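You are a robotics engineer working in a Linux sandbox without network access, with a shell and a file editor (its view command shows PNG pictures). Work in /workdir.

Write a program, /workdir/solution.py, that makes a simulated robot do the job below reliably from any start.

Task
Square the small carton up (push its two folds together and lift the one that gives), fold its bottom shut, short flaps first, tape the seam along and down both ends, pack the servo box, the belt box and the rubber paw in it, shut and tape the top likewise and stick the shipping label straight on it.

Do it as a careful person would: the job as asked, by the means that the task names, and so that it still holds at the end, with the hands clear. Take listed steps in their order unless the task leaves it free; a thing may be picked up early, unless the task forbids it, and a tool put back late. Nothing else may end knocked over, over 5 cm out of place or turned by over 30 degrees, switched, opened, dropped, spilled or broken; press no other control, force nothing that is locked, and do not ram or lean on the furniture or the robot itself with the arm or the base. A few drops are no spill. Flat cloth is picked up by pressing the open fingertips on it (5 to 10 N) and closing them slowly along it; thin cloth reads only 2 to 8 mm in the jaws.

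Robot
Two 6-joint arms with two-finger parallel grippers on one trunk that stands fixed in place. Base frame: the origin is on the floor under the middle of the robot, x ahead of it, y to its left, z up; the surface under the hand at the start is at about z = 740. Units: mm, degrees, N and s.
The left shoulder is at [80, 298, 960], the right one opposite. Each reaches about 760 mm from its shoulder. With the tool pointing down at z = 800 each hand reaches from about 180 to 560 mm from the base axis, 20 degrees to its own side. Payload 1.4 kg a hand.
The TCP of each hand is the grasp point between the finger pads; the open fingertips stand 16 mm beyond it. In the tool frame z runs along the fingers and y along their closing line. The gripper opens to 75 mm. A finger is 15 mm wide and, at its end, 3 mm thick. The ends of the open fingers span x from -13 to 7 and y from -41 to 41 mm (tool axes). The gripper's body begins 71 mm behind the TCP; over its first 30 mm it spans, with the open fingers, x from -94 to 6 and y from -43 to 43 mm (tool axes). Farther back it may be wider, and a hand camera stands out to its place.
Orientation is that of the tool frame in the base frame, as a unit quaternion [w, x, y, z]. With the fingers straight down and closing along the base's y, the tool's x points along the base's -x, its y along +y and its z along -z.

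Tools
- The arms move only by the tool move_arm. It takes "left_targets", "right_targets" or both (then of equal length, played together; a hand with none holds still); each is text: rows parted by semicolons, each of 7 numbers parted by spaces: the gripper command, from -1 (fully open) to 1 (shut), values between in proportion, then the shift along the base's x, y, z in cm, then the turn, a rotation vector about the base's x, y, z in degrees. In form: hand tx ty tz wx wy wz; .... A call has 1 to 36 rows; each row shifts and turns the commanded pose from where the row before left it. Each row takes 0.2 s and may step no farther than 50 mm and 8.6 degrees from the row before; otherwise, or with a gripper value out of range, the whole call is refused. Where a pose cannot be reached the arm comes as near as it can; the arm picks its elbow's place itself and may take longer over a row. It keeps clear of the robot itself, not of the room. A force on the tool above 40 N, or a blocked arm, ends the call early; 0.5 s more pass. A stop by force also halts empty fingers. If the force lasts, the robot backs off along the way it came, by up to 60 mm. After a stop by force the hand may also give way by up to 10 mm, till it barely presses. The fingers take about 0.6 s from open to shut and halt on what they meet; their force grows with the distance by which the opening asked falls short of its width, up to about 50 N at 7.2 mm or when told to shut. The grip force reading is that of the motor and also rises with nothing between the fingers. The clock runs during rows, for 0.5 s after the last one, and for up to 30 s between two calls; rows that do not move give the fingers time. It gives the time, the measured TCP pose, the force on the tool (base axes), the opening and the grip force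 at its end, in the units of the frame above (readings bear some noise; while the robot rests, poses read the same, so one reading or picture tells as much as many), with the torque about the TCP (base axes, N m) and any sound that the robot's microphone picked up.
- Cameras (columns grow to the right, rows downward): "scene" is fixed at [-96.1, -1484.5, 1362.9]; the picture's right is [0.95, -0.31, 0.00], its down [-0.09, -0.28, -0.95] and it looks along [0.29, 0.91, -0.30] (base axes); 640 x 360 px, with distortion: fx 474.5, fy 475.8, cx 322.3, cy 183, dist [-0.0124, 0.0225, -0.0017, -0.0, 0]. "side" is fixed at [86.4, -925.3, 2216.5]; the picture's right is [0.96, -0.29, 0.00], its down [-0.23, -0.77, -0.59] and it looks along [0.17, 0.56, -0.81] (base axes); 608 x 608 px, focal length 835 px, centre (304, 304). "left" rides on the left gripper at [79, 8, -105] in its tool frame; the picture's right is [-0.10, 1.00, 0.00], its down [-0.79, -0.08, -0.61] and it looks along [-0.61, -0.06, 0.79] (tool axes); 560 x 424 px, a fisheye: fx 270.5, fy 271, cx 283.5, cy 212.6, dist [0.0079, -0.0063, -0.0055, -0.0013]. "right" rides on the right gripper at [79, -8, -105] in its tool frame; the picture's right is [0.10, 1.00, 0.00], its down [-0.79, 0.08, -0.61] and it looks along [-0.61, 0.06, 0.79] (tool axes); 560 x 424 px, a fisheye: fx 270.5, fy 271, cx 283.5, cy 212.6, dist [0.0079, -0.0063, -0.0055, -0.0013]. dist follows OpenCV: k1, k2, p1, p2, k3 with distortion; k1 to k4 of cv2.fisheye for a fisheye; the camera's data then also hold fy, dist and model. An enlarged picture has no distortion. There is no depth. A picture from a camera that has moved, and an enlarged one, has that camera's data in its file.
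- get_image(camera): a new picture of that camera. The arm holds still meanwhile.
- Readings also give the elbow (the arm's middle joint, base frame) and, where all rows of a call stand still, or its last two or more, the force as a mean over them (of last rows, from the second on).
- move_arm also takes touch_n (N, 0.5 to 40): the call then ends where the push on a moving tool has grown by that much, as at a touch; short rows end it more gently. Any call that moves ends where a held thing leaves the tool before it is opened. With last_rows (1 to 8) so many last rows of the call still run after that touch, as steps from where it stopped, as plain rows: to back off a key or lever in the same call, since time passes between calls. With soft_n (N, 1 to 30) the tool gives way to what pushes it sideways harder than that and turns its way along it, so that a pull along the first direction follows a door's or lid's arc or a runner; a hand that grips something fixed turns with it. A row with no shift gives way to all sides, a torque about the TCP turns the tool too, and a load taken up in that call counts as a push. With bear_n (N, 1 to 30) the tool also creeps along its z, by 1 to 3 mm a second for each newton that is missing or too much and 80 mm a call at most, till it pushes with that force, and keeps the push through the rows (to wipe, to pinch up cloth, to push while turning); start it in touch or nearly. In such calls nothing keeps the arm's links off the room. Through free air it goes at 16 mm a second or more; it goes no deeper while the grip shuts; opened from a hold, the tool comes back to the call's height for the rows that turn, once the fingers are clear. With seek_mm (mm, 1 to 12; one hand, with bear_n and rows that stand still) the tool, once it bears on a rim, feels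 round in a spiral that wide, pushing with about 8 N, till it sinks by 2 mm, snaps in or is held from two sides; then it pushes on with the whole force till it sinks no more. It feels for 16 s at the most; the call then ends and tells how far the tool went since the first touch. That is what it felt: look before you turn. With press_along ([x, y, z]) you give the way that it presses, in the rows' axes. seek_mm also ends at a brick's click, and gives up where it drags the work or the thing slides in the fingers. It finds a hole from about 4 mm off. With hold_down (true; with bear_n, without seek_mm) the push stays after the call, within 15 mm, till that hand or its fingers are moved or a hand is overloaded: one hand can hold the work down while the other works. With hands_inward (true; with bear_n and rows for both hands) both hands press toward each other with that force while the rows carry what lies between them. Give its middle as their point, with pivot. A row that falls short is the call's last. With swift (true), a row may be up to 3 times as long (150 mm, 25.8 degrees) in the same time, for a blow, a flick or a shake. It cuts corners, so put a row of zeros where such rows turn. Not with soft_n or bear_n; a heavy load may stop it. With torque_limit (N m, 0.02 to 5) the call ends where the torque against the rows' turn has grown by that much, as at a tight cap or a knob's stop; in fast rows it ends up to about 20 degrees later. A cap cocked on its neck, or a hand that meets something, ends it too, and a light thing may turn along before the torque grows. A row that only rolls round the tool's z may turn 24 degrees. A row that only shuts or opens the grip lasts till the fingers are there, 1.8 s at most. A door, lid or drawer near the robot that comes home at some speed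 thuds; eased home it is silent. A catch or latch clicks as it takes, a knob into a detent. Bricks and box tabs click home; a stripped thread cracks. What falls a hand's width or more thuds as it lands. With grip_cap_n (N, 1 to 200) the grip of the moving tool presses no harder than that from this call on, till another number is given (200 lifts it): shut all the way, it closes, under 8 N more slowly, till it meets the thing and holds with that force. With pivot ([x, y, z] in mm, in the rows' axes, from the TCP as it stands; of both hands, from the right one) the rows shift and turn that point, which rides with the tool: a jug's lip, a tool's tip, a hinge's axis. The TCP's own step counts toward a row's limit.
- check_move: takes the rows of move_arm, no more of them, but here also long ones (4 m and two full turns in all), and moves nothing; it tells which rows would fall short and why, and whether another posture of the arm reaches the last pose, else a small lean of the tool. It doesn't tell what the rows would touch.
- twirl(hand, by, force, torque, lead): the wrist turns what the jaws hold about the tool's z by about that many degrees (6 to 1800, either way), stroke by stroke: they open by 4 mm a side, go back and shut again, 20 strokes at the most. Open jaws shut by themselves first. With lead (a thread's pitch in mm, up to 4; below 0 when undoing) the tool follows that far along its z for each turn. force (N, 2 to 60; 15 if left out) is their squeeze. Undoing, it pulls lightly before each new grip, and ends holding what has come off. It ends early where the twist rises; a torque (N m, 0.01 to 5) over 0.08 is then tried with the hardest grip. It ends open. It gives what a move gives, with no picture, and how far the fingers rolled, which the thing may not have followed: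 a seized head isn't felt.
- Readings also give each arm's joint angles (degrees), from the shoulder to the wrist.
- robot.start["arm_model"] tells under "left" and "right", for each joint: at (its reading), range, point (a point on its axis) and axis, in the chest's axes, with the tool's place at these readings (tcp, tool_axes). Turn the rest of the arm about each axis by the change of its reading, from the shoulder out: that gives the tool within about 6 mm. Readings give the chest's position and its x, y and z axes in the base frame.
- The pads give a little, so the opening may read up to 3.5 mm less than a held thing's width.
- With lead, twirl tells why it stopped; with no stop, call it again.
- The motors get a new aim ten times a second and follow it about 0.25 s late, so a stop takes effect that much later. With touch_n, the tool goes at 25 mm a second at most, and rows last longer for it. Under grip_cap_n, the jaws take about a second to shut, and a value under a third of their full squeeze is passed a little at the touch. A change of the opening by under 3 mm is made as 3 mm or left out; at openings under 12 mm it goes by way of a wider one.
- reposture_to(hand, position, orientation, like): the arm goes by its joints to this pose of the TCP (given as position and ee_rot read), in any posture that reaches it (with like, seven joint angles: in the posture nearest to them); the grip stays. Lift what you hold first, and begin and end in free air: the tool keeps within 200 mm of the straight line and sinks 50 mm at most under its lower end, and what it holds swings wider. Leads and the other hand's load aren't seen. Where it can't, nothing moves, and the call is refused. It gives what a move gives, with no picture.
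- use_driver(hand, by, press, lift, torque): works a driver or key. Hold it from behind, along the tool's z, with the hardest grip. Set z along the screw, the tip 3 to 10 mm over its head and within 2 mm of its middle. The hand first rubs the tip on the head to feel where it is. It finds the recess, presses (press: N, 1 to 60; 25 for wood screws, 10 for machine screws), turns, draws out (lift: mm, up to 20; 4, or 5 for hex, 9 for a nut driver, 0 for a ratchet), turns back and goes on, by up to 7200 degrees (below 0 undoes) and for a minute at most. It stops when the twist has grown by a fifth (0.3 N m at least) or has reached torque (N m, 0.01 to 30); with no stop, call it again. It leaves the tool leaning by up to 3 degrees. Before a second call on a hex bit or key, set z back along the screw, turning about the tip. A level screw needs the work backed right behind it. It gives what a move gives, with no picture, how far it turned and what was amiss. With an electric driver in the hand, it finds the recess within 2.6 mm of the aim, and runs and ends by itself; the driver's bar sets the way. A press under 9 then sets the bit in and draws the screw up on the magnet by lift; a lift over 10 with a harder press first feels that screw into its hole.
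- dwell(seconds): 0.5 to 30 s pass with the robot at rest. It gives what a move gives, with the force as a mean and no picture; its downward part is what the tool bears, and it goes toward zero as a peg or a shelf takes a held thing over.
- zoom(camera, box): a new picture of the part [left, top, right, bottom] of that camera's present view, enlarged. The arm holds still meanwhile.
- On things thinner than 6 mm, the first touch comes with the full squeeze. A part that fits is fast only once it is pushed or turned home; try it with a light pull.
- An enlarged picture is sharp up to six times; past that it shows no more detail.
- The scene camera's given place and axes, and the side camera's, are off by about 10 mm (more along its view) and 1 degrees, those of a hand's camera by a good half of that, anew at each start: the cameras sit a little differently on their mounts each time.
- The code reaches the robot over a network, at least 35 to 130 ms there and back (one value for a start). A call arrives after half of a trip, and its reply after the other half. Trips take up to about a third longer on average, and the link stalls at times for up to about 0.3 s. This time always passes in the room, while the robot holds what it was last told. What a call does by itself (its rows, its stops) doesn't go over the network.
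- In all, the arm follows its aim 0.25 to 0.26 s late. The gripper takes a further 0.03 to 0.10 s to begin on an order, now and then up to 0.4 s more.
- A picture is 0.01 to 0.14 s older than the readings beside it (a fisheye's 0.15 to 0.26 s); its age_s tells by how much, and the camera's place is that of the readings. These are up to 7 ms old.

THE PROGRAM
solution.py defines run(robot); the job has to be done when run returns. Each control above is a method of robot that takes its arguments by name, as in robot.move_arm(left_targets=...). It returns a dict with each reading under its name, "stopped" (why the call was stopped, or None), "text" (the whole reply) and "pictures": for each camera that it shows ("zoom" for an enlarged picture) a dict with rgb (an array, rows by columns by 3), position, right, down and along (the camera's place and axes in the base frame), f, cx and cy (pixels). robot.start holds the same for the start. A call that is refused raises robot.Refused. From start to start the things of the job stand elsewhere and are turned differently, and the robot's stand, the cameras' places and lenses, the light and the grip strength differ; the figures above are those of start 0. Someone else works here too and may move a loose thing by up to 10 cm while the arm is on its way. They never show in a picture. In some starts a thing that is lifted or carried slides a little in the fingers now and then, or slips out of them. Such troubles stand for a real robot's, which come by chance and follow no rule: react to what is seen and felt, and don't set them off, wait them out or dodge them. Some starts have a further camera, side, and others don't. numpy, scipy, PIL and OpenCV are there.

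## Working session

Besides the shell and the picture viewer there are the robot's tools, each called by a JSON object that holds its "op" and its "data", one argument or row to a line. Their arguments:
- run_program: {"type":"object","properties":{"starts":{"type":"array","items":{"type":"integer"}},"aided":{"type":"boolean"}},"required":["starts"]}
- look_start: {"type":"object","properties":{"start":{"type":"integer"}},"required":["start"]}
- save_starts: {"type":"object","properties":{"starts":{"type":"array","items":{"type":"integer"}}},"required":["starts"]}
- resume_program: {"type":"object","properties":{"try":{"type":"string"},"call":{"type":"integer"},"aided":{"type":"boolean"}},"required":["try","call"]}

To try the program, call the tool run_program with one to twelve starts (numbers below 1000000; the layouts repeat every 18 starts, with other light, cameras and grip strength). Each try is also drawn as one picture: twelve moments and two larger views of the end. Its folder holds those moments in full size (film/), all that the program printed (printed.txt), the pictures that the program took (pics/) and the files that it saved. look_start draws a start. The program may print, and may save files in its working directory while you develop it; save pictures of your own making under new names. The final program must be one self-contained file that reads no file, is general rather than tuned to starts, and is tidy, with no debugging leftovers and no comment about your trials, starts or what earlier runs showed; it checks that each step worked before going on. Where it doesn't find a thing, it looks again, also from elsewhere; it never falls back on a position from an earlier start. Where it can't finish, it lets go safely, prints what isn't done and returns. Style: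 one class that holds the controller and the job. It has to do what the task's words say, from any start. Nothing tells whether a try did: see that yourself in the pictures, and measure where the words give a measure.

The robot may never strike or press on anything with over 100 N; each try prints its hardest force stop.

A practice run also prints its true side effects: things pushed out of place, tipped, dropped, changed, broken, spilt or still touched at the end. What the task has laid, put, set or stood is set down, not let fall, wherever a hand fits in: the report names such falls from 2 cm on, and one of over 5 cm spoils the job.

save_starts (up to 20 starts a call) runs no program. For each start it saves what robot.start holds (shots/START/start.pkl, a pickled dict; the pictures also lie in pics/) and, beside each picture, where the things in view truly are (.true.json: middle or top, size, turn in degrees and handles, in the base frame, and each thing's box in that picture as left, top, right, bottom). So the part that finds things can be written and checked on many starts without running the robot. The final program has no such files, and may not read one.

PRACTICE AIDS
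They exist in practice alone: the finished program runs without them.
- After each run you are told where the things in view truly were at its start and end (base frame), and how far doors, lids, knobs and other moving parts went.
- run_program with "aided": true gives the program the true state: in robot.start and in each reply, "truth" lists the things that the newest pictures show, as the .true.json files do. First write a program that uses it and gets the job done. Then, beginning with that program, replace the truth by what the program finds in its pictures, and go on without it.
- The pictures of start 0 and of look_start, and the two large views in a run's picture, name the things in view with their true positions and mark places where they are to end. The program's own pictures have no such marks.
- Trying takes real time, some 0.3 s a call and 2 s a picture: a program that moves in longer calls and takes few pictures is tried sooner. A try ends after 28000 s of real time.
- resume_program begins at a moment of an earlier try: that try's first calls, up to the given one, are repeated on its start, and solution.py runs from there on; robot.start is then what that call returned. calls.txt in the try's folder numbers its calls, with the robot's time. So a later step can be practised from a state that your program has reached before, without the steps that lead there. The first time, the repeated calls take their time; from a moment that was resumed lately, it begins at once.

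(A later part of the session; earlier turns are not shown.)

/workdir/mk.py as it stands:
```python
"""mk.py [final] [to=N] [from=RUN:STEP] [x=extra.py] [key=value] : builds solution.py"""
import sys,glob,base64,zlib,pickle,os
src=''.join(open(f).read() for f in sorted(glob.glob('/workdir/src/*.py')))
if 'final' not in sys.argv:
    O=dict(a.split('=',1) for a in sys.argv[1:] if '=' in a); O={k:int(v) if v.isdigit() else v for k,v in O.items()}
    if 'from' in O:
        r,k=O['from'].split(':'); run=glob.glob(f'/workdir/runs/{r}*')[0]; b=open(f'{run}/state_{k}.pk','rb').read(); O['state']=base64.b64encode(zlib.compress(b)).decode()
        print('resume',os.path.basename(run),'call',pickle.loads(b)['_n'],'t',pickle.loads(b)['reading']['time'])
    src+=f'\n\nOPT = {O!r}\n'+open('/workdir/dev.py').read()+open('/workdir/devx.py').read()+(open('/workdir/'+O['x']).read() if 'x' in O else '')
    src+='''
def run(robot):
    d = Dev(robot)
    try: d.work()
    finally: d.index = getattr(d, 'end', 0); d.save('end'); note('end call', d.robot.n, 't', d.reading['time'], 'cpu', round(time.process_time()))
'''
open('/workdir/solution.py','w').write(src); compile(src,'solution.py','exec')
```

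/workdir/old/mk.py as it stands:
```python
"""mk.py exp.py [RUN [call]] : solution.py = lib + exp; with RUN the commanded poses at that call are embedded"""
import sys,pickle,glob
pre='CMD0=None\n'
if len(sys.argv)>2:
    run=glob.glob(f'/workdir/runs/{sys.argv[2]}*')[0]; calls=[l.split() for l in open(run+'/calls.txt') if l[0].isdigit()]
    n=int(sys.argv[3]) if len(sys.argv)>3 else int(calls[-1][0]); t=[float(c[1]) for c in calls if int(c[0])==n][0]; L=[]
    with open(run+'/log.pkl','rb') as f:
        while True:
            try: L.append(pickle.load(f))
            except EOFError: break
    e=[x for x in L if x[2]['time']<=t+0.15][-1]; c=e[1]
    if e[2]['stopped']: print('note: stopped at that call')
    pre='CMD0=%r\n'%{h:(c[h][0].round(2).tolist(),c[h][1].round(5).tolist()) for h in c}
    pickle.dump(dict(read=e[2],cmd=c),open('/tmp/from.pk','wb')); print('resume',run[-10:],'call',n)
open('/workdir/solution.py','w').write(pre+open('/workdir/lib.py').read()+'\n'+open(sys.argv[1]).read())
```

View /workdir/v/t72.png

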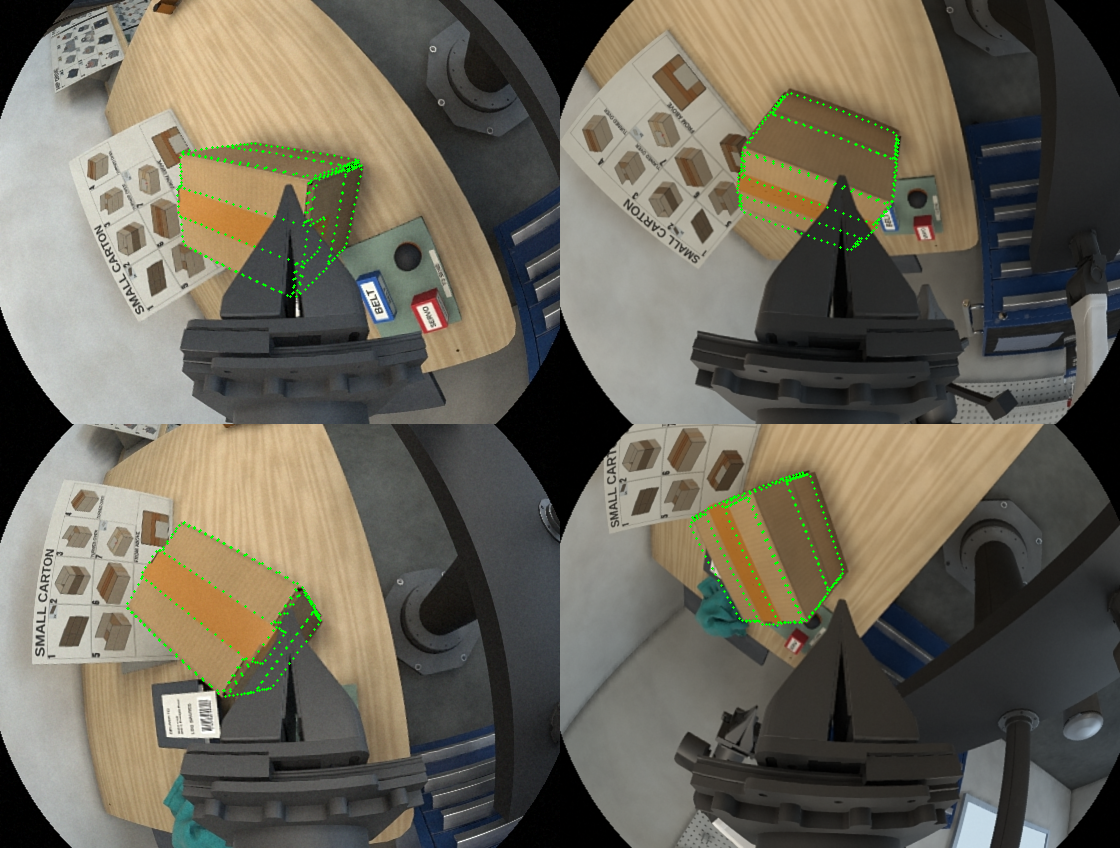

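```bash
cd /workdir && python3 mk.py final && awk 'length>130' solution.py | wc -l && wc solution.py && (python3 -m pyflakes solution.py 2>&1 | head) ; cp solution.py old/final_110.py; rm -rf old/src_110; cp -r src old/src_110; diff old/final_104.py solution.py
```

```text
0
  2168  14229 116466 solution.py
python3.13: No module named pyflakes
1215,1220c1215,1225
<         """Look at the carton that was to be tipped over. If it still stands, the tape along its top gives it away."""
<         standing, views = self.last_seen, self.see_carton()
<         if self.carton.lying:
<             standing = self.fit_parts(views, self.search_carton(views, self.colours(views, looks_brown), standing, 60))[0]
<             if seam_is_taped(views, standing):
<                 self.carton = self.last_seen = standing
---
>         """Look at the carton that was to be tipped over.
> 
>         If it still stands, where it was or pushed along, the tape on its top gives it away.
>         """
>         before, (x, y, _) = self.last_seen, at(carton_frame(self.carton), 0, 90, 0)
>         views = self.see_carton()
>         for guess in (before, before._replace(x=x, y=y)):
>             if self.carton.lying:
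>                 standing = self.fit_parts(views, self.search_carton(views, self.colours(views, looks_brown), guess, 60))[0]
>                 if seam_is_taped(views, standing):
>                     self.carton = self.last_seen = standing
1643c1648
<         """Squeeze the carton's end walls between one pad of each hand, and take that line through rows of x, y, z and yaw.
---
>         """Squeeze the carton's end walls between one pad of each hand, and take that line through a course.
1645c1650,1651
<         The left pad, which rises as it takes up the force, starts lower by `creep`.
---
>         Its rows are x, y, z, yaw and the left pad's turn about the line. That pad, which rises as it takes up the force,
>         starts lower by `creep`.
1647c1653
<         def aims(x, y, z, yaw, gap=0, squeeze=0, low=0):
---
>         def aims(x, y, z, yaw, twist, gap=0, squeeze=0, low=0):
1651c1657
<                 R = frame.R @ spin(X, 10 if hand == 'left' else swing) @ axes(mix(-Z, -SIDE[hand] * X, 32), -Y)
---
>                 R = frame.R @ spin(X, 10 - twist if hand == 'left' else swing) @ axes(mix(-Z, -SIDE[hand] * X, 32), -Y)
1657c1663
<         above = vec(0, 0, max(55, box.p[2] + box.half[2] + 15 - course[0][2]), 0)
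---
>         above = vec(0, 0, max(55, box.p[2] + box.half[2] + 15 - course[0][2]), 0, 0)
1673c1679
<         self.clasp([start + share * change + (0, 0, lift, 0)
---
>         self.clasp([np.r_[start + share * change + (0, 0, lift, 0), 0]
1729c1735,1738
<         """Tip the carton on to a long wall, sliding it back on its edge to make room."""
---
>         """Tip the carton on to a long wall, sliding it back on its edge to make room.
> 
>         Over the top of the arc the left pad turns ahead of the carton, so that the pads' friction cannot hold it upright.
>         """
1739,1741c1748,1752
<         self.clasp([np.r_[at(frame, *vec(0, 77, up) + share * slide + spin(X, -angle) @ vec(0, -134, height - 17)), yaw_of(frame)]
<                     for angle, share, up in ((0, 0, 0), (10, 0, 0), (15, 0.5, 0), (21, 1, 0), (30, 1, -3), (42, 1, -3),
<                                              (55, 1, -3), (70, 1, -3), (82, 1, 0), (90, 1, 0))],
---
>         self.clasp([np.r_[at(frame, *vec(0, 77, up) + share * slide + spin(X, -angle) @ vec(0, -134, height - 17)),
>                           yaw_of(frame), twist]
>                     for angle, share, up, twist in ((0, 0, 0, 0), (10, 0, 0, 0), (15, 0.5, 0, 0), (21, 1, 0, 0), (30, 1, 3, 14),
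>                                                     (42, 1, 5, 29), (55, 1, 4, 40), (70, 1, 0, 40), (82, 1, 0, 40),
>                                                     (90, 1, 0, 40))],
```

{"op": "run_program", "data": {
  "starts": [166,167,168,169,170,171,172,173,174,175,176,177]
}}

```text
start 166: the program ran to its end; ended at 1790 s after 878 calls; force stops 0; side effects: none; picture: runs/110_start166/film.png
truly, at the start (base frame, mm): small carton middle [509.0, 43.0, 742.0], turned -93.0 degrees; servo box middle [435.0, 254.0, 764.0], turned 94.0 degrees; small carton inside top [467.0, 45.0, 818.0], turned -93.0 degrees; belt box middle [352.0, 304.0, 761.0], turned 89.0 degrees; rubber paw middle [431.0, 357.0, 764.0], turned -89.0 degrees; shipping label middle [585.0, 303.0, 815.0], turned -91.0 degrees; small carton front bottom flap middle [423.0, 48.0, 742.0], turned to 0.0 degrees (shut 90.0, open 0.0); small carton back bottom flap middle [415.0, -102.0, 751.0], turned to 0.0 degrees (shut 90.0, open 0.0); small carton left bottom flap middle [429.0, 83.0, 748.0], turned to 0.0 degrees (shut 90.0, open 0.0); small carton right bottom flap middle [418.0, -137.0, 744.0], turned to -0.0 degrees (shut 90.0, open 0.0); top tool chest drawer middle [-50.0, 717.0, 872.0], slid to 0.0 (shut 0.0, open 375.0); small carton back wall middle [502.0, -106.0, 751.0], turned to 178.0 degrees (shut 90.0, open 0.0); small carton left wall middle [511.0, 78.0, 748.0], turned to 2.0 degrees (shut 90.0, open 0.0); small carton right wall middle [500.0, -142.0, 744.0], turned to 2.0 degrees (shut 90.0, open 0.0); shop rag middle [133.0, 872.0, 961.0], its own corners [[244.0, 758.0, 961.0], [249.0, 976.0, 961.0], [29.0, 982.0, 961.0], [24.0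, 764.0, 961.0]], 100% lying open; second tool chest drawer middle [-50.0, 717.0, 779.0], slid to 0.0 (shut 0.0, open 375.0)
truly, at the end (base frame, mm): small carton middle [490.0, 8.0, 790.0], turned -44.0 degrees; servo box middle [424.0, -69.0, 759.0], turned -42.0 degrees; small carton inside top [437.0, -47.0, 748.0], turned -44.0 degrees; belt box middle [463.0, -24.0, 760.0], turned -44.0 degrees; rubber paw middle [429.0, -66.0, 792.0], turned 37.0 degrees; shipping label middle [420.0, -72.0, 840.0], turned -133.0 degrees; small carton front top flap middle [464.0, -19.0, 838.0], turned to 90.5 degrees (shut 90.0, open 0.0); small carton back top flap middle [415.0, -79.0, 838.0], turned to 90.2 degrees (shut 90.0, open 0.0); small carton left top flap middle [387.0, 3.0, 828.0], turned to 99.2 degrees (shut 90.0, open 0.0); small carton right top flap middle [491.0, -102.0, 829.0], turned to 97.3 degrees (shut 90.0, open 0.0); small carton left wall middle [359.0, 28.0, 790.0], turned to 87.4 degrees (shut 90.0, open 0.0); small carton back wall middle [388.0, -107.0, 790.0], turned to 92.6 degrees (shut 90.0, open 0.0); red tape gun middle [536.0, -364.0, 769.0], turned 10.0 degrees; small carton left bottom flap middle [387.0, 3.0, 745.0], turned to 89.7 degrees (shut 90.0, open 0.0); small carton right wall middle [519.0, -127.0, 790.0], turned to 87.4 degrees (shut 90.0, open 0.0); small carton front bottom flap middle [464.0, -19.0, 742.0], turned to 90.0 degrees (shut 90.0, open 0.0)
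truly, parts that move: small carton front bottom flap turns from 90 (shut) to 0 (open) degrees: 0 at the start, -20.1 to 90.6 on the way, 90 at the end; small carton back bottom flap turns from 90 (shut) to 0 (open) degrees: 0 at the start, -13.6 to 90.6 on the way, 90 at the end; small carton left bottom flap turns from 90 (shut) to 0 (open) degrees: 0 at the start, 0 to 169.8 on the way, 89.7 at the end; small carton right bottom flap turns from 90 (shut) to 0 (open) degrees: -0 at the start, -1.1 to 167.2 on the way, 89.7 at the end; top tool chest drawer slides from 0 (shut) to 375 (open) mm: 0 at the start, 0 to 0 on the way, 0 at the end; small carton back wall turns from 90 (shut) to 0 (open) degrees: 178 at the start, 45 to 178 on the way, 92.6 at the end; small carton left wall turns from 90 (shut) to 0 (open) degrees: 2 at the start, 2 to 135 on the way, 87.4 at the end; small carton right wall turns from 90 (shut) to 0 (open) degrees: 2 at the start, 2 to 135 on the way, 87.4 at the end
The carton is packed, taped and labelled.

start 167: the program ran to its end; ended at 1803 s after 831 calls; force stops 0; side effects: none; picture: runs/110_start167/film.png
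truly, at the start (base frame, mm): small carton middle [440.0, -31.0, 742.0], turned -99.0 degrees; servo box middle [340.0, 317.0, 764.0], turned -87.0 degrees; small carton inside top [399.0, -24.0, 818.0], turned -99.0 degrees; belt box middle [422.0, 265.0, 761.0], turned -92.0 degrees; rubber paw middle [342.0, 213.0, 764.0], turned 90.0 degrees; shipping label middle [536.0, 204.0, 815.0], turned -105.0 degrees; small carton back bottom flap middle [330.0, -165.0, 751.0], turned to 0.0 degrees (shut 90.0, open 0.0); small carton front bottom flap middle [355.0, -17.0, 742.0], turned to 0.0 degrees (shut 90.0, open 0.0); small carton left bottom flap middle [365.0, 17.0, 748.0], turned to 0.0 degrees (shut 90.0, open 0.0); small carton right bottom flap middle [328.0, -200.0, 744.0], turned to -0.0 degrees (shut 90.0, open 0.0); small carton back wall middle [416.0, -179.0, 751.0], turned to 178.0 degrees (shut 90.0, open 0.0); small carton left wall middle [446.0, 4.0, 748.0], turned to 2.0 degrees (shut 90.0, open 0.0); order board middle [378.0, 265.0, 744.0], turned -90.0 degrees; small carton right wall middle [410.0, -214.0, 744.0], turned to 2.0 degrees (shut 90.0, open 0.0); small carton back top flap middle [501.0, -193.0, 751.0], turned to 0.0 degrees (shut 90.0, open 0.0); small carton front top flap middle [525.0, -45.0, 742.0], turned to 0.0 degrees (shut 90.0, open 0.0)
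truly, at the end (base frame, mm): small carton middle [491.0, -2.0, 790.0], turned -44.0 degrees; servo box middle [418.0, -79.0, 759.0], turned -41.0 degrees; small carton inside top [438.0, -57.0, 748.0], turned -44.0 degrees; shipping label middle [424.0, -75.0, 840.0], turned -132.0 degrees; small carton front top flap middle [465.0, -29.0, 838.0], turned to 90.5 degrees (shut 90.0, open 0.0); small carton left top flap middle [388.0, -7.0, 828.0], turned to 99.7 degrees (shut 90.0, open 0.0); small carton back top flap middle [416.0, -90.0, 838.0], turned to 90.2 degrees (shut 90.0, open 0.0); small carton right top flap middle [493.0, -112.0, 828.0], turned to 99.4 degrees (shut 90.0, open 0.0); small carton left wall middle [360.0, 18.0, 790.0], turned to 87.4 degrees (shut 90.0, open 0.0); small carton back wall middle [390.0, -117.0, 790.0], turned to 92.6 degrees (shut 90.0, open 0.0); red tape gun middle [462.0, -417.0, 769.0], turned -12.0 degrees; small carton left bottom flap middle [388.0, -7.0, 745.0], turned to 89.7 degrees (shut 90.0, open 0.0); small carton front bottom flap middle [465.0, -29.0, 742.0], turned to 90.0 degrees (shut 90.0, open 0.0); small carton right wall middle [521.0, -137.0, 790.0], turned to 87.4 degrees (shut 90.0, open 0.0); small carton back bottom flap middle [416.0, -90.0, 742.0], turned to 90.0 degrees (shut 90.0, open 0.0); small carton right bottom flap middle [493.0, -112.0, 745.0], turned to 89.7 degrees (shut 90.0, open 0.0)
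truly, parts that move: small carton back bottom flap turns from 90 (shut) to 0 (open) degrees: 0 at the start, -15.5 to 90.6 on the way, 90 at the end; small carton front bottom flap turns from 90 (shut) to 0 (open) degrees: 0 at the start, -20.4 to 90.6 on the way, 90 at the end; small carton left bottom flap turns from 90 (shut) to 0 (open) degrees: 0 at the start, 0 to 169.3 on the way, 89.7 at the end; small carton right bottom flap turns from 90 (shut) to 0 (open) degrees: -0 at the start, -1.7 to 170.4 on the way, 89.7 at the end; small carton back wall turns from 90 (shut) to 0 (open) degrees: 178 at the start, 45 to 178 on the way, 92.6 at the end; small carton left wall turns from 90 (shut) to 0 (open) degrees: 2 at the start, 2 to 135 on the way, 87.4 at the end; small carton right wall turns from 90 (shut) to 0 (open) degrees: 2 at the start, 2 to 135 on the way, 87.4 at the end; small carton back top flap turns from 90 (shut) to 0 (open) degrees: 0 at the start, -20.4 to 90.6 on the way, 90.2 at the end
Trouble: the belt box is not in the jaws.
The carton is packed, taped and labelled.

start 168: the program ran to its end; ended at 1654 s after 806 calls; force stops 0; side effects: none; picture: runs/110_start168/film.png
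truly, at the start (base frame, mm): servo box middle [397.0, 209.0, 764.0], turned 69.0 degrees; small carton inside top [439.0, -53.0, 818.0], turned -98.0 degrees; belt box middle [343.0, 290.0, 761.0], turned 64.0 degrees; rubber paw middle [437.0, 305.0, 764.0], turned -114.0 degrees; shipping label middle [577.0, 179.0, 815.0], turned -95.0 degrees; order board middle [383.0, 272.0, 744.0], turned 66.0 degrees; small carton front bottom flap middle [396.0, -47.0, 742.0], turned to 0.0 degrees (shut 90.0, open 0.0); small carton left bottom flap middle [404.0, -13.0, 748.0], turned to 0.0 degrees (shut 90.0, open 0.0); small carton back bottom flap middle [375.0, -195.0, 751.0], turned to 0.0 degrees (shut 90.0, open 0.0); small carton left wall middle [486.0, -24.0, 748.0], turned to 2.0 degrees (shut 90.0, open 0.0); small carton right bottom flap middle [374.0, -231.0, 744.0], turned to -0.0 degrees (shut 90.0, open 0.0); small carton back wall middle [461.0, -207.0, 751.0], turned to 178.0 degrees (shut 90.0, open 0.0); small carton right wall middle [456.0, -242.0, 744.0], turned to 2.0 degrees (shut 90.0, open 0.0); label feeder middle [603.0, 176.0, 777.0], turned -95.0 degrees; small carton left top flap middle [567.0, -35.0, 748.0], turned to 0.0 degrees (shut 90.0, open 0.0); small carton front top flap middle [567.0, -70.0, 742.0], turned to 0.0 degrees (shut 90.0, open 0.0)
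truly, at the end (base frame, mm): small carton middle [482.0, -21.0, 790.0], turned -47.0 degrees; servo box middle [410.0, -97.0, 759.0], turned 136.0 degrees; small carton inside top [426.0, -74.0, 748.0], turned -47.0 degrees; belt box middle [452.0, -53.0, 760.0], turned 133.0 degrees; rubber paw middle [414.0, -91.0, 792.0], turned 102.0 degrees; shipping label middle [410.0, -96.0, 840.0], turned -136.0 degrees; small carton front top flap middle [454.0, -48.0, 838.0], turned to 90.4 degrees (shut 90.0, open 0.0); small carton left top flap middle [379.0, -22.0, 828.0], turned to 98.9 degrees (shut 90.0, open 0.0); small carton back top flap middle [403.0, -106.0, 838.0], turned to 90.3 degrees (shut 90.0, open 0.0); small carton right top flap middle [478.0, -131.0, 830.0], turned to 97.0 degrees (shut 90.0, open 0.0); small carton left wall middle [352.0, 4.0, 790.0], turned to 87.4 degrees (shut 90.0, open 0.0); red tape gun middle [439.0, -453.0, 769.0], turned -7.0 degrees; small carton back wall middle [375.0, -132.0, 790.0], turned to 92.6 degrees (shut 90.0, open 0.0); small carton left bottom flap middle [379.0, -22.0, 745.0], turned to 89.7 degrees (shut 90.0, open 0.0); small carton front bottom flap middle [454.0, -48.0, 742.0], turned to 90.0 degrees (shut 90.0, open 0.0); small carton right wall middle [506.0, -158.0, 790.0], turned to 87.4 degrees (shut 90.0, open 0.0)
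truly, parts that move: small carton front bottom flap turns from 90 (shut) to 0 (open) degrees: 0 at the start, -20.6 to 90.5 on the way, 90 at the end; small carton left bottom flap turns from 90 (shut) to 0 (open) degrees: 0 at the start, 0 to 169.7 on the way, 89.7 at the end; small carton back bottom flap turns from 90 (shut) to 0 (open) degrees: 0 at the start, -13.3 to 90.6 on the way, 90 at the end; small carton left wall turns from 90 (shut) to 0 (open) degrees: 2 at the start, 2 to 135 on the way, 87.4 at the end; small carton right bottom flap turns from 90 (shut) to 0 (open) degrees: -0 at the start, -1.3 to 170.1 on the way, 89.7 at the end; small carton back wall turns from 90 (shut) to 0 (open) degrees: 178 at the start, 45 to 178 on the way, 92.6 at the end; small carton right wall turns from 90 (shut) to 0 (open) degrees: 2 at the start, 2 to 135 on the way, 87.4 at the end; small carton left top flap turns from 90 (shut) to 0 (open) degrees: 0 at the start, 0 to 169.5 on the way, 98.9 at the end
The carton is packed, taped and labelled.

start 169: the program ran to its end; ended at 1804 s after 856 calls; force stops 0; side effects: none; picture: runs/110_start169/film.png
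truly, at the start (base frame, mm): small carton middle [489.0, -31.0, 742.0], turned -83.0 degrees; servo box middle [396.0, 315.0, 764.0], turned -91.0 degrees; small carton inside top [447.0, -36.0, 818.0], turned -83.0 degrees; belt box middle [475.0, 258.0, 761.0], turned -96.0 degrees; rubber paw middle [391.0, 212.0, 764.0], turned 86.0 degrees; shipping label middle [657.0, 262.0, 815.0], turned -120.0 degrees; small carton left bottom flap middle [403.0, -7.0, 748.0], turned to 0.0 degrees (shut 90.0, open 0.0); order board middle [431.0, 261.0, 744.0], turned -94.0 degrees; small carton front bottom flap middle [404.0, -42.0, 742.0], turned to 0.0 degrees (shut 90.0, open 0.0); small carton left wall middle [485.0, 4.0, 748.0], turned to 2.0 degrees (shut 90.0, open 0.0); small carton back bottom flap middle [423.0, -191.0, 751.0], turned to 0.0 degrees (shut 90.0, open 0.0); small carton right bottom flap middle [431.0, -225.0, 744.0], turned to -0.0 degrees (shut 90.0, open 0.0); small carton back wall middle [508.0, -180.0, 751.0], turned to 178.0 degrees (shut 90.0, open 0.0); small carton left top flap middle [566.0, 14.0, 748.0], turned to 0.0 degrees (shut 90.0, open 0.0); small carton front top flap middle [575.0, -20.0, 742.0], turned to 0.0 degrees (shut 90.0, open 0.0); small carton right wall middle [513.0, -215.0, 744.0], turned to 2.0 degrees (shut 90.0, open 0.0)
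truly, at the end (base frame, mm): small carton middle [491.0, -22.0, 790.0], turned -47.0 degrees; servo box middle [419.0, -97.0, 759.0], turned 135.0 degrees; small carton inside top [435.0, -74.0, 748.0], turned -47.0 degrees; belt box middle [463.0, -53.0, 760.0], turned -47.0 degrees; rubber paw middle [422.0, -94.0, 792.0], turned -31.0 degrees; shipping label middle [420.0, -96.0, 840.0], turned -137.0 degrees; small carton front top flap middle [463.0, -48.0, 838.0], turned to 90.5 degrees (shut 90.0, open 0.0); small carton left top flap middle [388.0, -21.0, 828.0], turned to 99.1 degrees (shut 90.0, open 0.0); small carton back top flap middle [411.0, -105.0, 838.0], turned to 90.3 degrees (shut 90.0, open 0.0); small carton left wall middle [361.0, 6.0, 790.0], turned to 87.4 degrees (shut 90.0, open 0.0); small carton right top flap middle [486.0, -132.0, 829.0], turned to 98.3 degrees (shut 90.0, open 0.0); small carton back wall middle [383.0, -131.0, 790.0], turned to 92.6 degrees (shut 90.0, open 0.0); red tape gun middle [519.0, -407.0, 769.0], turned -23.0 degrees; small carton left bottom flap middle [388.0, -21.0, 745.0], turned to 89.7 degrees (shut 90.0, open 0.0); small carton front bottom flap middle [463.0, -48.0, 742.0], turned to 90.0 degrees (shut 90.0, open 0.0); small carton right wall middle [513.0, -159.0, 790.0], turned to 87.4 degrees (shut 90.0, open 0.0)
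truly, parts that move: small carton left bottom flap turns from 90 (shut) to 0 (open) degrees: 0 at the start, 0 to 169.9 on the way, 89.7 at the end; small carton front bottom flap turns from 90 (shut) to 0 (open) degrees: 0 at the start, -20.4 to 90.6 on the way, 90 at the end; small carton left wall turns from 90 (shut) to 0 (open) degrees: 2 at the start, 2 to 135 on the way, 87.4 at the end; small carton back bottom flap turns from 90 (shut) to 0 (open) degrees: 0 at the start, -13 to 90.6 on the way, 90 at the end; small carton right bottom flap turns from 90 (shut) to 0 (open) degrees: -0 at the start, -2.7 to 170.8 on the way, 89.7 at the end; small carton back wall turns from 90 (shut) to 0 (open) degrees: 178 at the start, 45 to 178 on the way, 92.6 at the end; small carton left top flap turns from 90 (shut) to 0 (open) degrees: 0 at the start, 0 to 169.4 on the way, 99.1 at the end; small carton front top flap turns from 90 (shut) to 0 (open) degrees: 0 at the start, -16.3 to 90.6 on the way, 90.5 at the end
Trouble: the tape gun has slid in the jaws.
The carton is packed, taped and labelled.

start 170: the program ran to its end; ended at 1732 s after 823 calls; force stops 0; side effects: none; picture: runs/110_start170/film.png
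truly, at the start (base frame, mm): small carton middle [513.0, -4.0, 742.0], turned -103.0 degrees; servo box middle [461.0, 274.0, 764.0], turned 78.0 degrees; small carton inside top [472.0, 6.0, 818.0], turned -103.0 degrees; belt box middle [395.0, 345.0, 761.0], turned 73.0 degrees; rubber paw middle [486.0, 375.0, 764.0], turned -105.0 degrees; shipping label middle [642.0, 326.0, 815.0], turned -92.0 degrees; small carton front bottom flap middle [429.0, 16.0, 742.0], turned to 0.0 degrees (shut 90.0, open 0.0); small carton back bottom flap middle [395.0, -130.0, 751.0], turned to 0.0 degrees (shut 90.0, open 0.0); small carton left bottom flap middle [441.0, 49.0, 748.0], turned to 0.0 degrees (shut 90.0, open 0.0); small carton right bottom flap middle [390.0, -165.0, 744.0], turned to -0.0 degrees (shut 90.0, open 0.0); small carton back wall middle [479.0, -150.0, 751.0], turned to 178.0 degrees (shut 90.0, open 0.0); small carton left wall middle [521.0, 31.0, 748.0], turned to 2.0 degrees (shut 90.0, open 0.0); top tool chest drawer middle [-50.0, 717.0, 872.0], slid to 0.0 (shut 0.0, open 375.0); small carton right wall middle [471.0, -184.0, 744.0], turned to 2.0 degrees (shut 90.0, open 0.0); order board middle [438.0, 334.0, 744.0], turned 75.0 degrees; shop rag middle [133.0, 872.0, 961.0], its own corners [[244.0, 758.0, 961.0], [249.0, 976.0, 961.0], [29.0, 982.0, 961.0], [24.0, 764.0, 961.0]], 100% lying open
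truly, at the end (base frame, mm): small carton middle [489.0, -15.0, 790.0], turned -46.0 degrees; servo box middle [415.0, -92.0, 759.0], turned -42.0 degrees; small carton inside top [435.0, -69.0, 748.0], turned -46.0 degrees; belt box middle [458.0, -48.0, 760.0], turned 133.0 degrees; rubber paw middle [416.0, -87.0, 792.0], turned 120.0 degrees; shipping label middle [417.0, -87.0, 840.0], turned -135.0 degrees; small carton front top flap middle [462.0, -42.0, 838.0], turned to 90.4 degrees (shut 90.0, open 0.0); small carton left top flap middle [386.0, -17.0, 828.0], turned to 98.8 degrees (shut 90.0, open 0.0); small carton back top flap middle [412.0, -101.0, 838.0], turned to 90.3 degrees (shut 90.0, open 0.0); small carton right top flap middle [488.0, -125.0, 828.0], turned to 99.5 degrees (shut 90.0, open 0.0); small carton left wall middle [359.0, 8.0, 790.0], turned to 87.4 degrees (shut 90.0, open 0.0); small carton back wall middle [384.0, -127.0, 790.0], turned to 92.6 degrees (shut 90.0, open 0.0); red tape gun middle [482.0, -395.0, 769.0], turned -18.0 degrees; small carton left bottom flap middle [386.0, -18.0, 745.0], turned to 89.7 degrees (shut 90.0, open 0.0); small carton front bottom flap middle [462.0, -42.0, 742.0], turned to 90.0 degrees (shut 90.0, open 0.0); small carton right wall middle [515.0, -151.0, 790.0], turned to 87.4 degrees (shut 90.0, open 0.0)
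truly, parts that move: small carton front bottom flap turns from 90 (shut) to 0 (open) degrees: 0 at the start, -20.2 to 90.6 on the way, 90 at the end; small carton back bottom flap turns from 90 (shut) to 0 (open) degrees: 0 at the start, -13.4 to 90.6 on the way, 90 at the end; small carton left bottom flap turns from 90 (shut) to 0 (open) degrees: 0 at the start, 0 to 168.3 on the way, 89.7 at the end; small carton right bottom flap turns from 90 (shut) to 0 (open) degrees: -0 at the start, -2 to 170.8 on the way, 89.7 at the end; small carton back wall turns from 90 (shut) to 0 (open) degrees: 178 at the start, 45 to 178 on the way, 92.6 at the end; small carton left wall turns from 90 (shut) to 0 (open) degrees: 2 at the start, 2 to 135 on the way, 87.4 at the end; top tool chest drawer slides from 0 (shut) to 375 (open) mm: 0 at the start, 0 to 0 on the way, 0 at the end; small carton right wall turns from 90 (shut) to 0 (open) degrees: 2 at the start, 2 to 135 on the way, 87.4 at the end
Trouble: the left hand comes down on something.
The carton is packed, taped and labelled.

start 171: the program ran to its end; ended at 1681 s after 813 calls; force stops 0; side effects: none; picture: runs/110_start171/film.png
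truly, at the start (base frame, mm): servo box middle [386.0, 305.0, 764.0], turned -6.0 degrees; small carton inside top [450.0, 31.0, 818.0], turned -93.0 degrees; belt box middle [450.0, 378.0, 761.0], turned -11.0 degrees; rubber paw middle [489.0, 290.0, 764.0], turned 171.0 degrees; shipping label middle [634.0, 329.0, 815.0], turned -93.0 degrees; small carton back bottom flap middle [399.0, -117.0, 751.0], turned to 0.0 degrees (shut 90.0, open 0.0); small carton front bottom flap middle [406.0, 33.0, 742.0], turned to 0.0 degrees (shut 90.0, open 0.0); small carton left bottom flap middle [411.0, 67.0, 748.0], turned to 0.0 degrees (shut 90.0, open 0.0); small carton right bottom flap middle [401.0, -152.0, 744.0], turned to -0.0 degrees (shut 90.0, open 0.0); small carton back wall middle [485.0, -121.0, 751.0], turned to 178.0 degrees (shut 90.0, open 0.0); order board middle [443.0, 334.0, 744.0], turned -9.0 degrees; small carton left wall middle [493.0, 64.0, 748.0], turned to 2.0 degrees (shut 90.0, open 0.0); small carton right wall middle [484.0, -156.0, 744.0], turned to 2.0 degrees (shut 90.0, open 0.0); small carton back top flap middle [571.0, -125.0, 751.0], turned to 0.0 degrees (shut 90.0, open 0.0); small carton front top flap middle [578.0, 25.0, 742.0], turned to 0.0 degrees (shut 90.0, open 0.0); small carton left top flap middle [576.0, 60.0, 748.0], turned to 0.0 degrees (shut 90.0, open 0.0)
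truly, at the end (base frame, mm): small carton middle [491.0, -5.0, 790.0], turned -45.0 degrees; servo box middle [420.0, -79.0, 759.0], turned 137.0 degrees; small carton inside top [437.0, -60.0, 748.0], turned -45.0 degrees; belt box middle [466.0, -35.0, 760.0], turned 134.0 degrees; rubber paw middle [420.0, -74.0, 792.0], turned 63.0 degrees; shipping label middle [421.0, -83.0, 840.0], turned -134.0 degrees; small carton front top flap middle [464.0, -33.0, 838.0], turned to 90.5 degrees (shut 90.0, open 0.0); small carton left top flap middle [388.0, -9.0, 828.0], turned to 98.9 degrees (shut 90.0, open 0.0); small carton back top flap middle [415.0, -92.0, 838.0], turned to 90.3 degrees (shut 90.0, open 0.0); small carton right top flap middle [491.0, -115.0, 830.0], turned to 96.7 degrees (shut 90.0, open 0.0); small carton left wall middle [360.0, 17.0, 790.0], turned to 87.4 degrees (shut 90.0, open 0.0); small carton back wall middle [388.0, -119.0, 790.0], turned to 92.6 degrees (shut 90.0, open 0.0); small carton left bottom flap middle [388.0, -9.0, 745.0], turned to 89.7 degrees (shut 90.0, open 0.0); red tape gun middle [533.0, -398.0, 769.0], turned -12.0 degrees; small carton front bottom flap middle [464.0, -33.0, 742.0], turned to 90.0 degrees (shut 90.0, open 0.0); small carton right wall middle [519.0, -141.0, 790.0], turned to 87.4 degrees (shut 90.0, open 0.0)
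truly, parts that move: small carton back bottom flap turns from 90 (shut) to 0 (open) degrees: 0 at the start, -15.2 to 90.5 on the way, 90 at the end; small carton front bottom flap turns from 90 (shut) to 0 (open) degrees: 0 at the start, -20.8 to 90.6 on the way, 90 at the end; small carton left bottom flap turns from 90 (shut) to 0 (open) degrees: 0 at the start, 0 to 169.9 on the way, 89.7 at the end; small carton right bottom flap turns from 90 (shut) to 0 (open) degrees: -0 at the start, -1.3 to 165.9 on the way, 89.7 at the end; small carton back wall turns from 90 (shut) to 0 (open) degrees: 178 at the start, 45 to 178 on the way, 92.6 at the end; small carton left wall turns from 90 (shut) to 0 (open) degrees: 2 at the start, 2 to 135 on the way, 87.4 at the end; small carton right wall turns from 90 (shut) to 0 (open) degrees: 2 at the start, 2 to 135 on the way, 87.4 at the end; small carton back top flap turns from 90 (shut) to 0 (open) degrees: 0 at the start, -20.2 to 90.5 on the way, 90.3 at the end
The carton is packed, taped and labelled.

start 172: the program ran to its end; ended at 1699 s after 817 calls; force stops 0; side effects: none; picture: runs/110_start172/film.png
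truly, at the start (base frame, mm): small carton middle [418.0, -88.0, 742.0], turned -109.0 degrees; servo box middle [379.0, 203.0, 764.0], turned -173.0 degrees; small carton inside top [378.0, -75.0, 818.0], turned -109.0 degrees; belt box middle [332.0, 118.0, 761.0], turned -178.0 degrees; rubber paw middle [275.0, 194.0, 764.0], turned 4.0 degrees; shipping label middle [532.0, 199.0, 815.0], turned -113.0 degrees; order board middle [329.0, 161.0, 744.0], turned -176.0 degrees; small carton front bottom flap middle [336.0, -61.0, 742.0], turned to 0.0 degrees (shut 90.0, open 0.0); small carton left bottom flap middle [351.0, -29.0, 748.0], turned to 0.0 degrees (shut 90.0, open 0.0); small carton back bottom flap middle [289.0, -203.0, 751.0], turned to 0.0 degrees (shut 90.0, open 0.0); small carton left wall middle [430.0, -55.0, 748.0], turned to 2.0 degrees (shut 90.0, open 0.0); small carton back wall middle [371.0, -230.0, 751.0], turned to 178.0 degrees (shut 90.0, open 0.0); small carton right bottom flap middle [281.0, -237.0, 744.0], turned to -0.0 degrees (shut 90.0, open 0.0); small carton right wall middle [360.0, -264.0, 744.0], turned to 2.0 degrees (shut 90.0, open 0.0); label feeder middle [556.0, 189.0, 777.0], turned -113.0 degrees; small carton left top flap middle [508.0, -81.0, 748.0], turned to 0.0 degrees (shut 90.0, open 0.0)
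truly, at the end (base frame, mm): small carton middle [480.0, -37.0, 790.0], turned -47.0 degrees; servo box middle [409.0, -108.0, 759.0], turned -45.0 degrees; small carton inside top [424.0, -89.0, 748.0], turned -47.0 degrees; belt box middle [453.0, -66.0, 760.0], turned -52.0 degrees; rubber paw middle [411.0, -105.0, 792.0], turned 96.0 degrees; shipping label middle [410.0, -110.0, 841.0], turned -136.0 degrees; small carton front top flap middle [452.0, -63.0, 838.0], turned to 90.4 degrees (shut 90.0, open 0.0); small carton left top flap middle [377.0, -36.0, 828.0], turned to 98.6 degrees (shut 90.0, open 0.0); small carton back top flap middle [401.0, -120.0, 838.0], turned to 90.3 degrees (shut 90.0, open 0.0); small carton left wall middle [350.0, -10.0, 790.0], turned to 87.4 degrees (shut 90.0, open 0.0); small carton right top flap middle [476.0, -146.0, 830.0], turned to 96.6 degrees (shut 90.0, open 0.0); small carton back wall middle [373.0, -147.0, 790.0], turned to 92.6 degrees (shut 90.0, open 0.0); red tape gun middle [435.0, -455.0, 769.0], turned 16.0 degrees; small carton left bottom flap middle [377.0, -37.0, 745.0], turned to 89.7 degrees (shut 90.0, open 0.0); small carton front bottom flap middle [452.0, -63.0, 742.0], turned to 90.0 degrees (shut 90.0, open 0.0); small carton right wall middle [503.0, -173.0, 790.0], turned to 87.4 degrees (shut 90.0, open 0.0)
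truly, parts that move: small carton front bottom flap turns from 90 (shut) to 0 (open) degrees: 0 at the start, -21.1 to 90.6 on the way, 90 at the end; small carton left bottom flap turns from 90 (shut) to 0 (open) degrees: 0 at the start, 0 to 169.3 on the way, 89.7 at the end; small carton back bottom flap turns from 90 (shut) to 0 (open) degrees: 0 at the start, -14.4 to 90.5 on the way, 90 at the end; small carton left wall turns from 90 (shut) to 0 (open) degrees: 2 at the start, 2 to 135 on the way, 87.4 at the end; small carton back wall turns from 90 (shut) to 0 (open) degrees: 178 at the start, 45 to 178 on the way, 92.6 at the end; small carton right bottom flap turns from 90 (shut) to 0 (open) degrees: -0 at the start, -2.3 to 170.1 on the way, 89.7 at the end; small carton right wall turns from 90 (shut) to 0 (open) degrees: 2 at the start, 2 to 135.1 on the way, 87.4 at the end; small carton left top flap turns from 90 (shut) to 0 (open) degrees: 0 at the start, 0 to 168.9 on the way, 98.6 at the end
The carton is packed, taped and labelled.

start 173: the program ran to its end; ended at 1893 s after 865 calls; force stops 0; side effects: none; picture: runs/110_start173/film.png
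truly, at the start (base frame, mm): servo box middle [414.0, 139.0, 764.0], turned 98.0 degrees; small carton inside top [408.0, -96.0, 818.0], turned -115.0 degrees; belt box middle [328.0, 183.0, 761.0], turned 93.0 degrees; rubber paw middle [403.0, 242.0, 764.0], turned -85.0 degrees; shipping label middle [560.0, 187.0, 815.0], turned -85.0 degrees; small carton front bottom flap middle [368.0, -77.0, 742.0], turned to 0.0 degrees (shut 90.0, open 0.0); small carton left bottom flap middle [387.0, -47.0, 748.0], turned to 0.0 degrees (shut 90.0, open 0.0); small carton back bottom flap middle [304.0, -213.0, 751.0], turned to 0.0 degrees (shut 90.0, open 0.0); small carton right bottom flap middle [292.0, -246.0, 744.0], turned to -0.0 degrees (shut 90.0, open 0.0); small carton left wall middle [461.0, -82.0, 748.0], turned to 2.0 degrees (shut 90.0, open 0.0); small carton back wall middle [382.0, -250.0, 751.0], turned to 178.0 degrees (shut 90.0, open 0.0); order board middle [372.0, 187.0, 744.0], turned 95.0 degrees; small carton right wall middle [367.0, -282.0, 744.0], turned to 2.0 degrees (shut 90.0, open 0.0); small carton front top flap middle [524.0, -151.0, 742.0], turned to 0.0 degrees (shut 90.0, open 0.0); small carton left top flap middle [536.0, -118.0, 748.0], turned to 0.0 degrees (shut 90.0, open 0.0); small carton back top flap middle [460.0, -287.0, 751.0], turned to 0.0 degrees (shut 90.0, open 0.0)
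truly, at the end (base frame, mm): small carton middle [494.0, -29.0, 790.0], turned -44.0 degrees; servo box middle [420.0, -103.0, 761.0], turned 139.0 degrees; small carton inside top [440.0, -85.0, 748.0], turned -44.0 degrees; belt box middle [467.0, -62.0, 760.0], turned -46.0 degrees; rubber paw middle [426.0, -104.0, 794.0], turned 142.0 degrees; shipping label middle [425.0, -108.0, 840.0], turned -134.0 degrees; small carton back top flap middle [418.0, -117.0, 838.0], turned to 90.2 degrees (shut 90.0, open 0.0); small carton left top flap middle [390.0, -34.0, 828.0], turned to 98.7 degrees (shut 90.0, open 0.0); small carton front top flap middle [467.0, -57.0, 838.0], turned to 90.5 degrees (shut 90.0, open 0.0); small carton back wall middle [392.0, -144.0, 790.0], turned to 92.6 degrees (shut 90.0, open 0.0); small carton left wall middle [362.0, -9.0, 790.0], turned to 87.4 degrees (shut 90.0, open 0.0); small carton right top flap middle [495.0, -139.0, 829.0], turned to 97.2 degrees (shut 90.0, open 0.0); red tape gun middle [455.0, -442.0, 769.0], turned 1.0 degrees; small carton left bottom flap middle [391.0, -35.0, 745.0], turned to 89.7 degrees (shut 90.0, open 0.0); small carton back bottom flap middle [418.0, -117.0, 742.0], turned to 90.0 degrees (shut 90.0, open 0.0); small carton right wall middle [523.0, -165.0, 790.0], turned to 87.4 degrees (shut 90.0, open 0.0)
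truly, parts that move: small carton front bottom flap turns from 90 (shut) to 0 (open) degrees: 0 at the start, -20.1 to 90.6 on the way, 90 at the end; small carton left bottom flap turns from 90 (shut) to 0 (open) degrees: 0 at the start, 0 to 169.9 on the way, 89.7 at the end; small carton back bottom flap turns from 90 (shut) to 0 (open) degrees: 0 at the start, -13.9 to 90.5 on the way, 90 at the end; small carton right bottom flap turns from 90 (shut) to 0 (open) degrees: -0 at the start, -2.3 to 170.3 on the way, 89.7 at the end; small carton left wall turns from 90 (shut) to 0 (open) degrees: 2 at the start, 2 to 135 on the way, 87.4 at the end; small carton back wall turns from 90 (shut) to 0 (open) degrees: 178 at the start, 45 to 178 on the way, 92.6 at the end; small carton right wall turns from 90 (shut) to 0 (open) degrees: 2 at the start, 2 to 135 on the way, 87.4 at the end; small carton front top flap turns from 90 (shut) to 0 (open) degrees: 0 at the start, -16.4 to 90.5 on the way, 90.5 at the end
Trouble: a move ended early: the right hand has lost what it held.
The carton is packed, taped and labelled.

start 174: the program ran to its end; ended at 1729 s after 829 calls; force stops 0; side effects: none; picture: runs/110_start174/film.png
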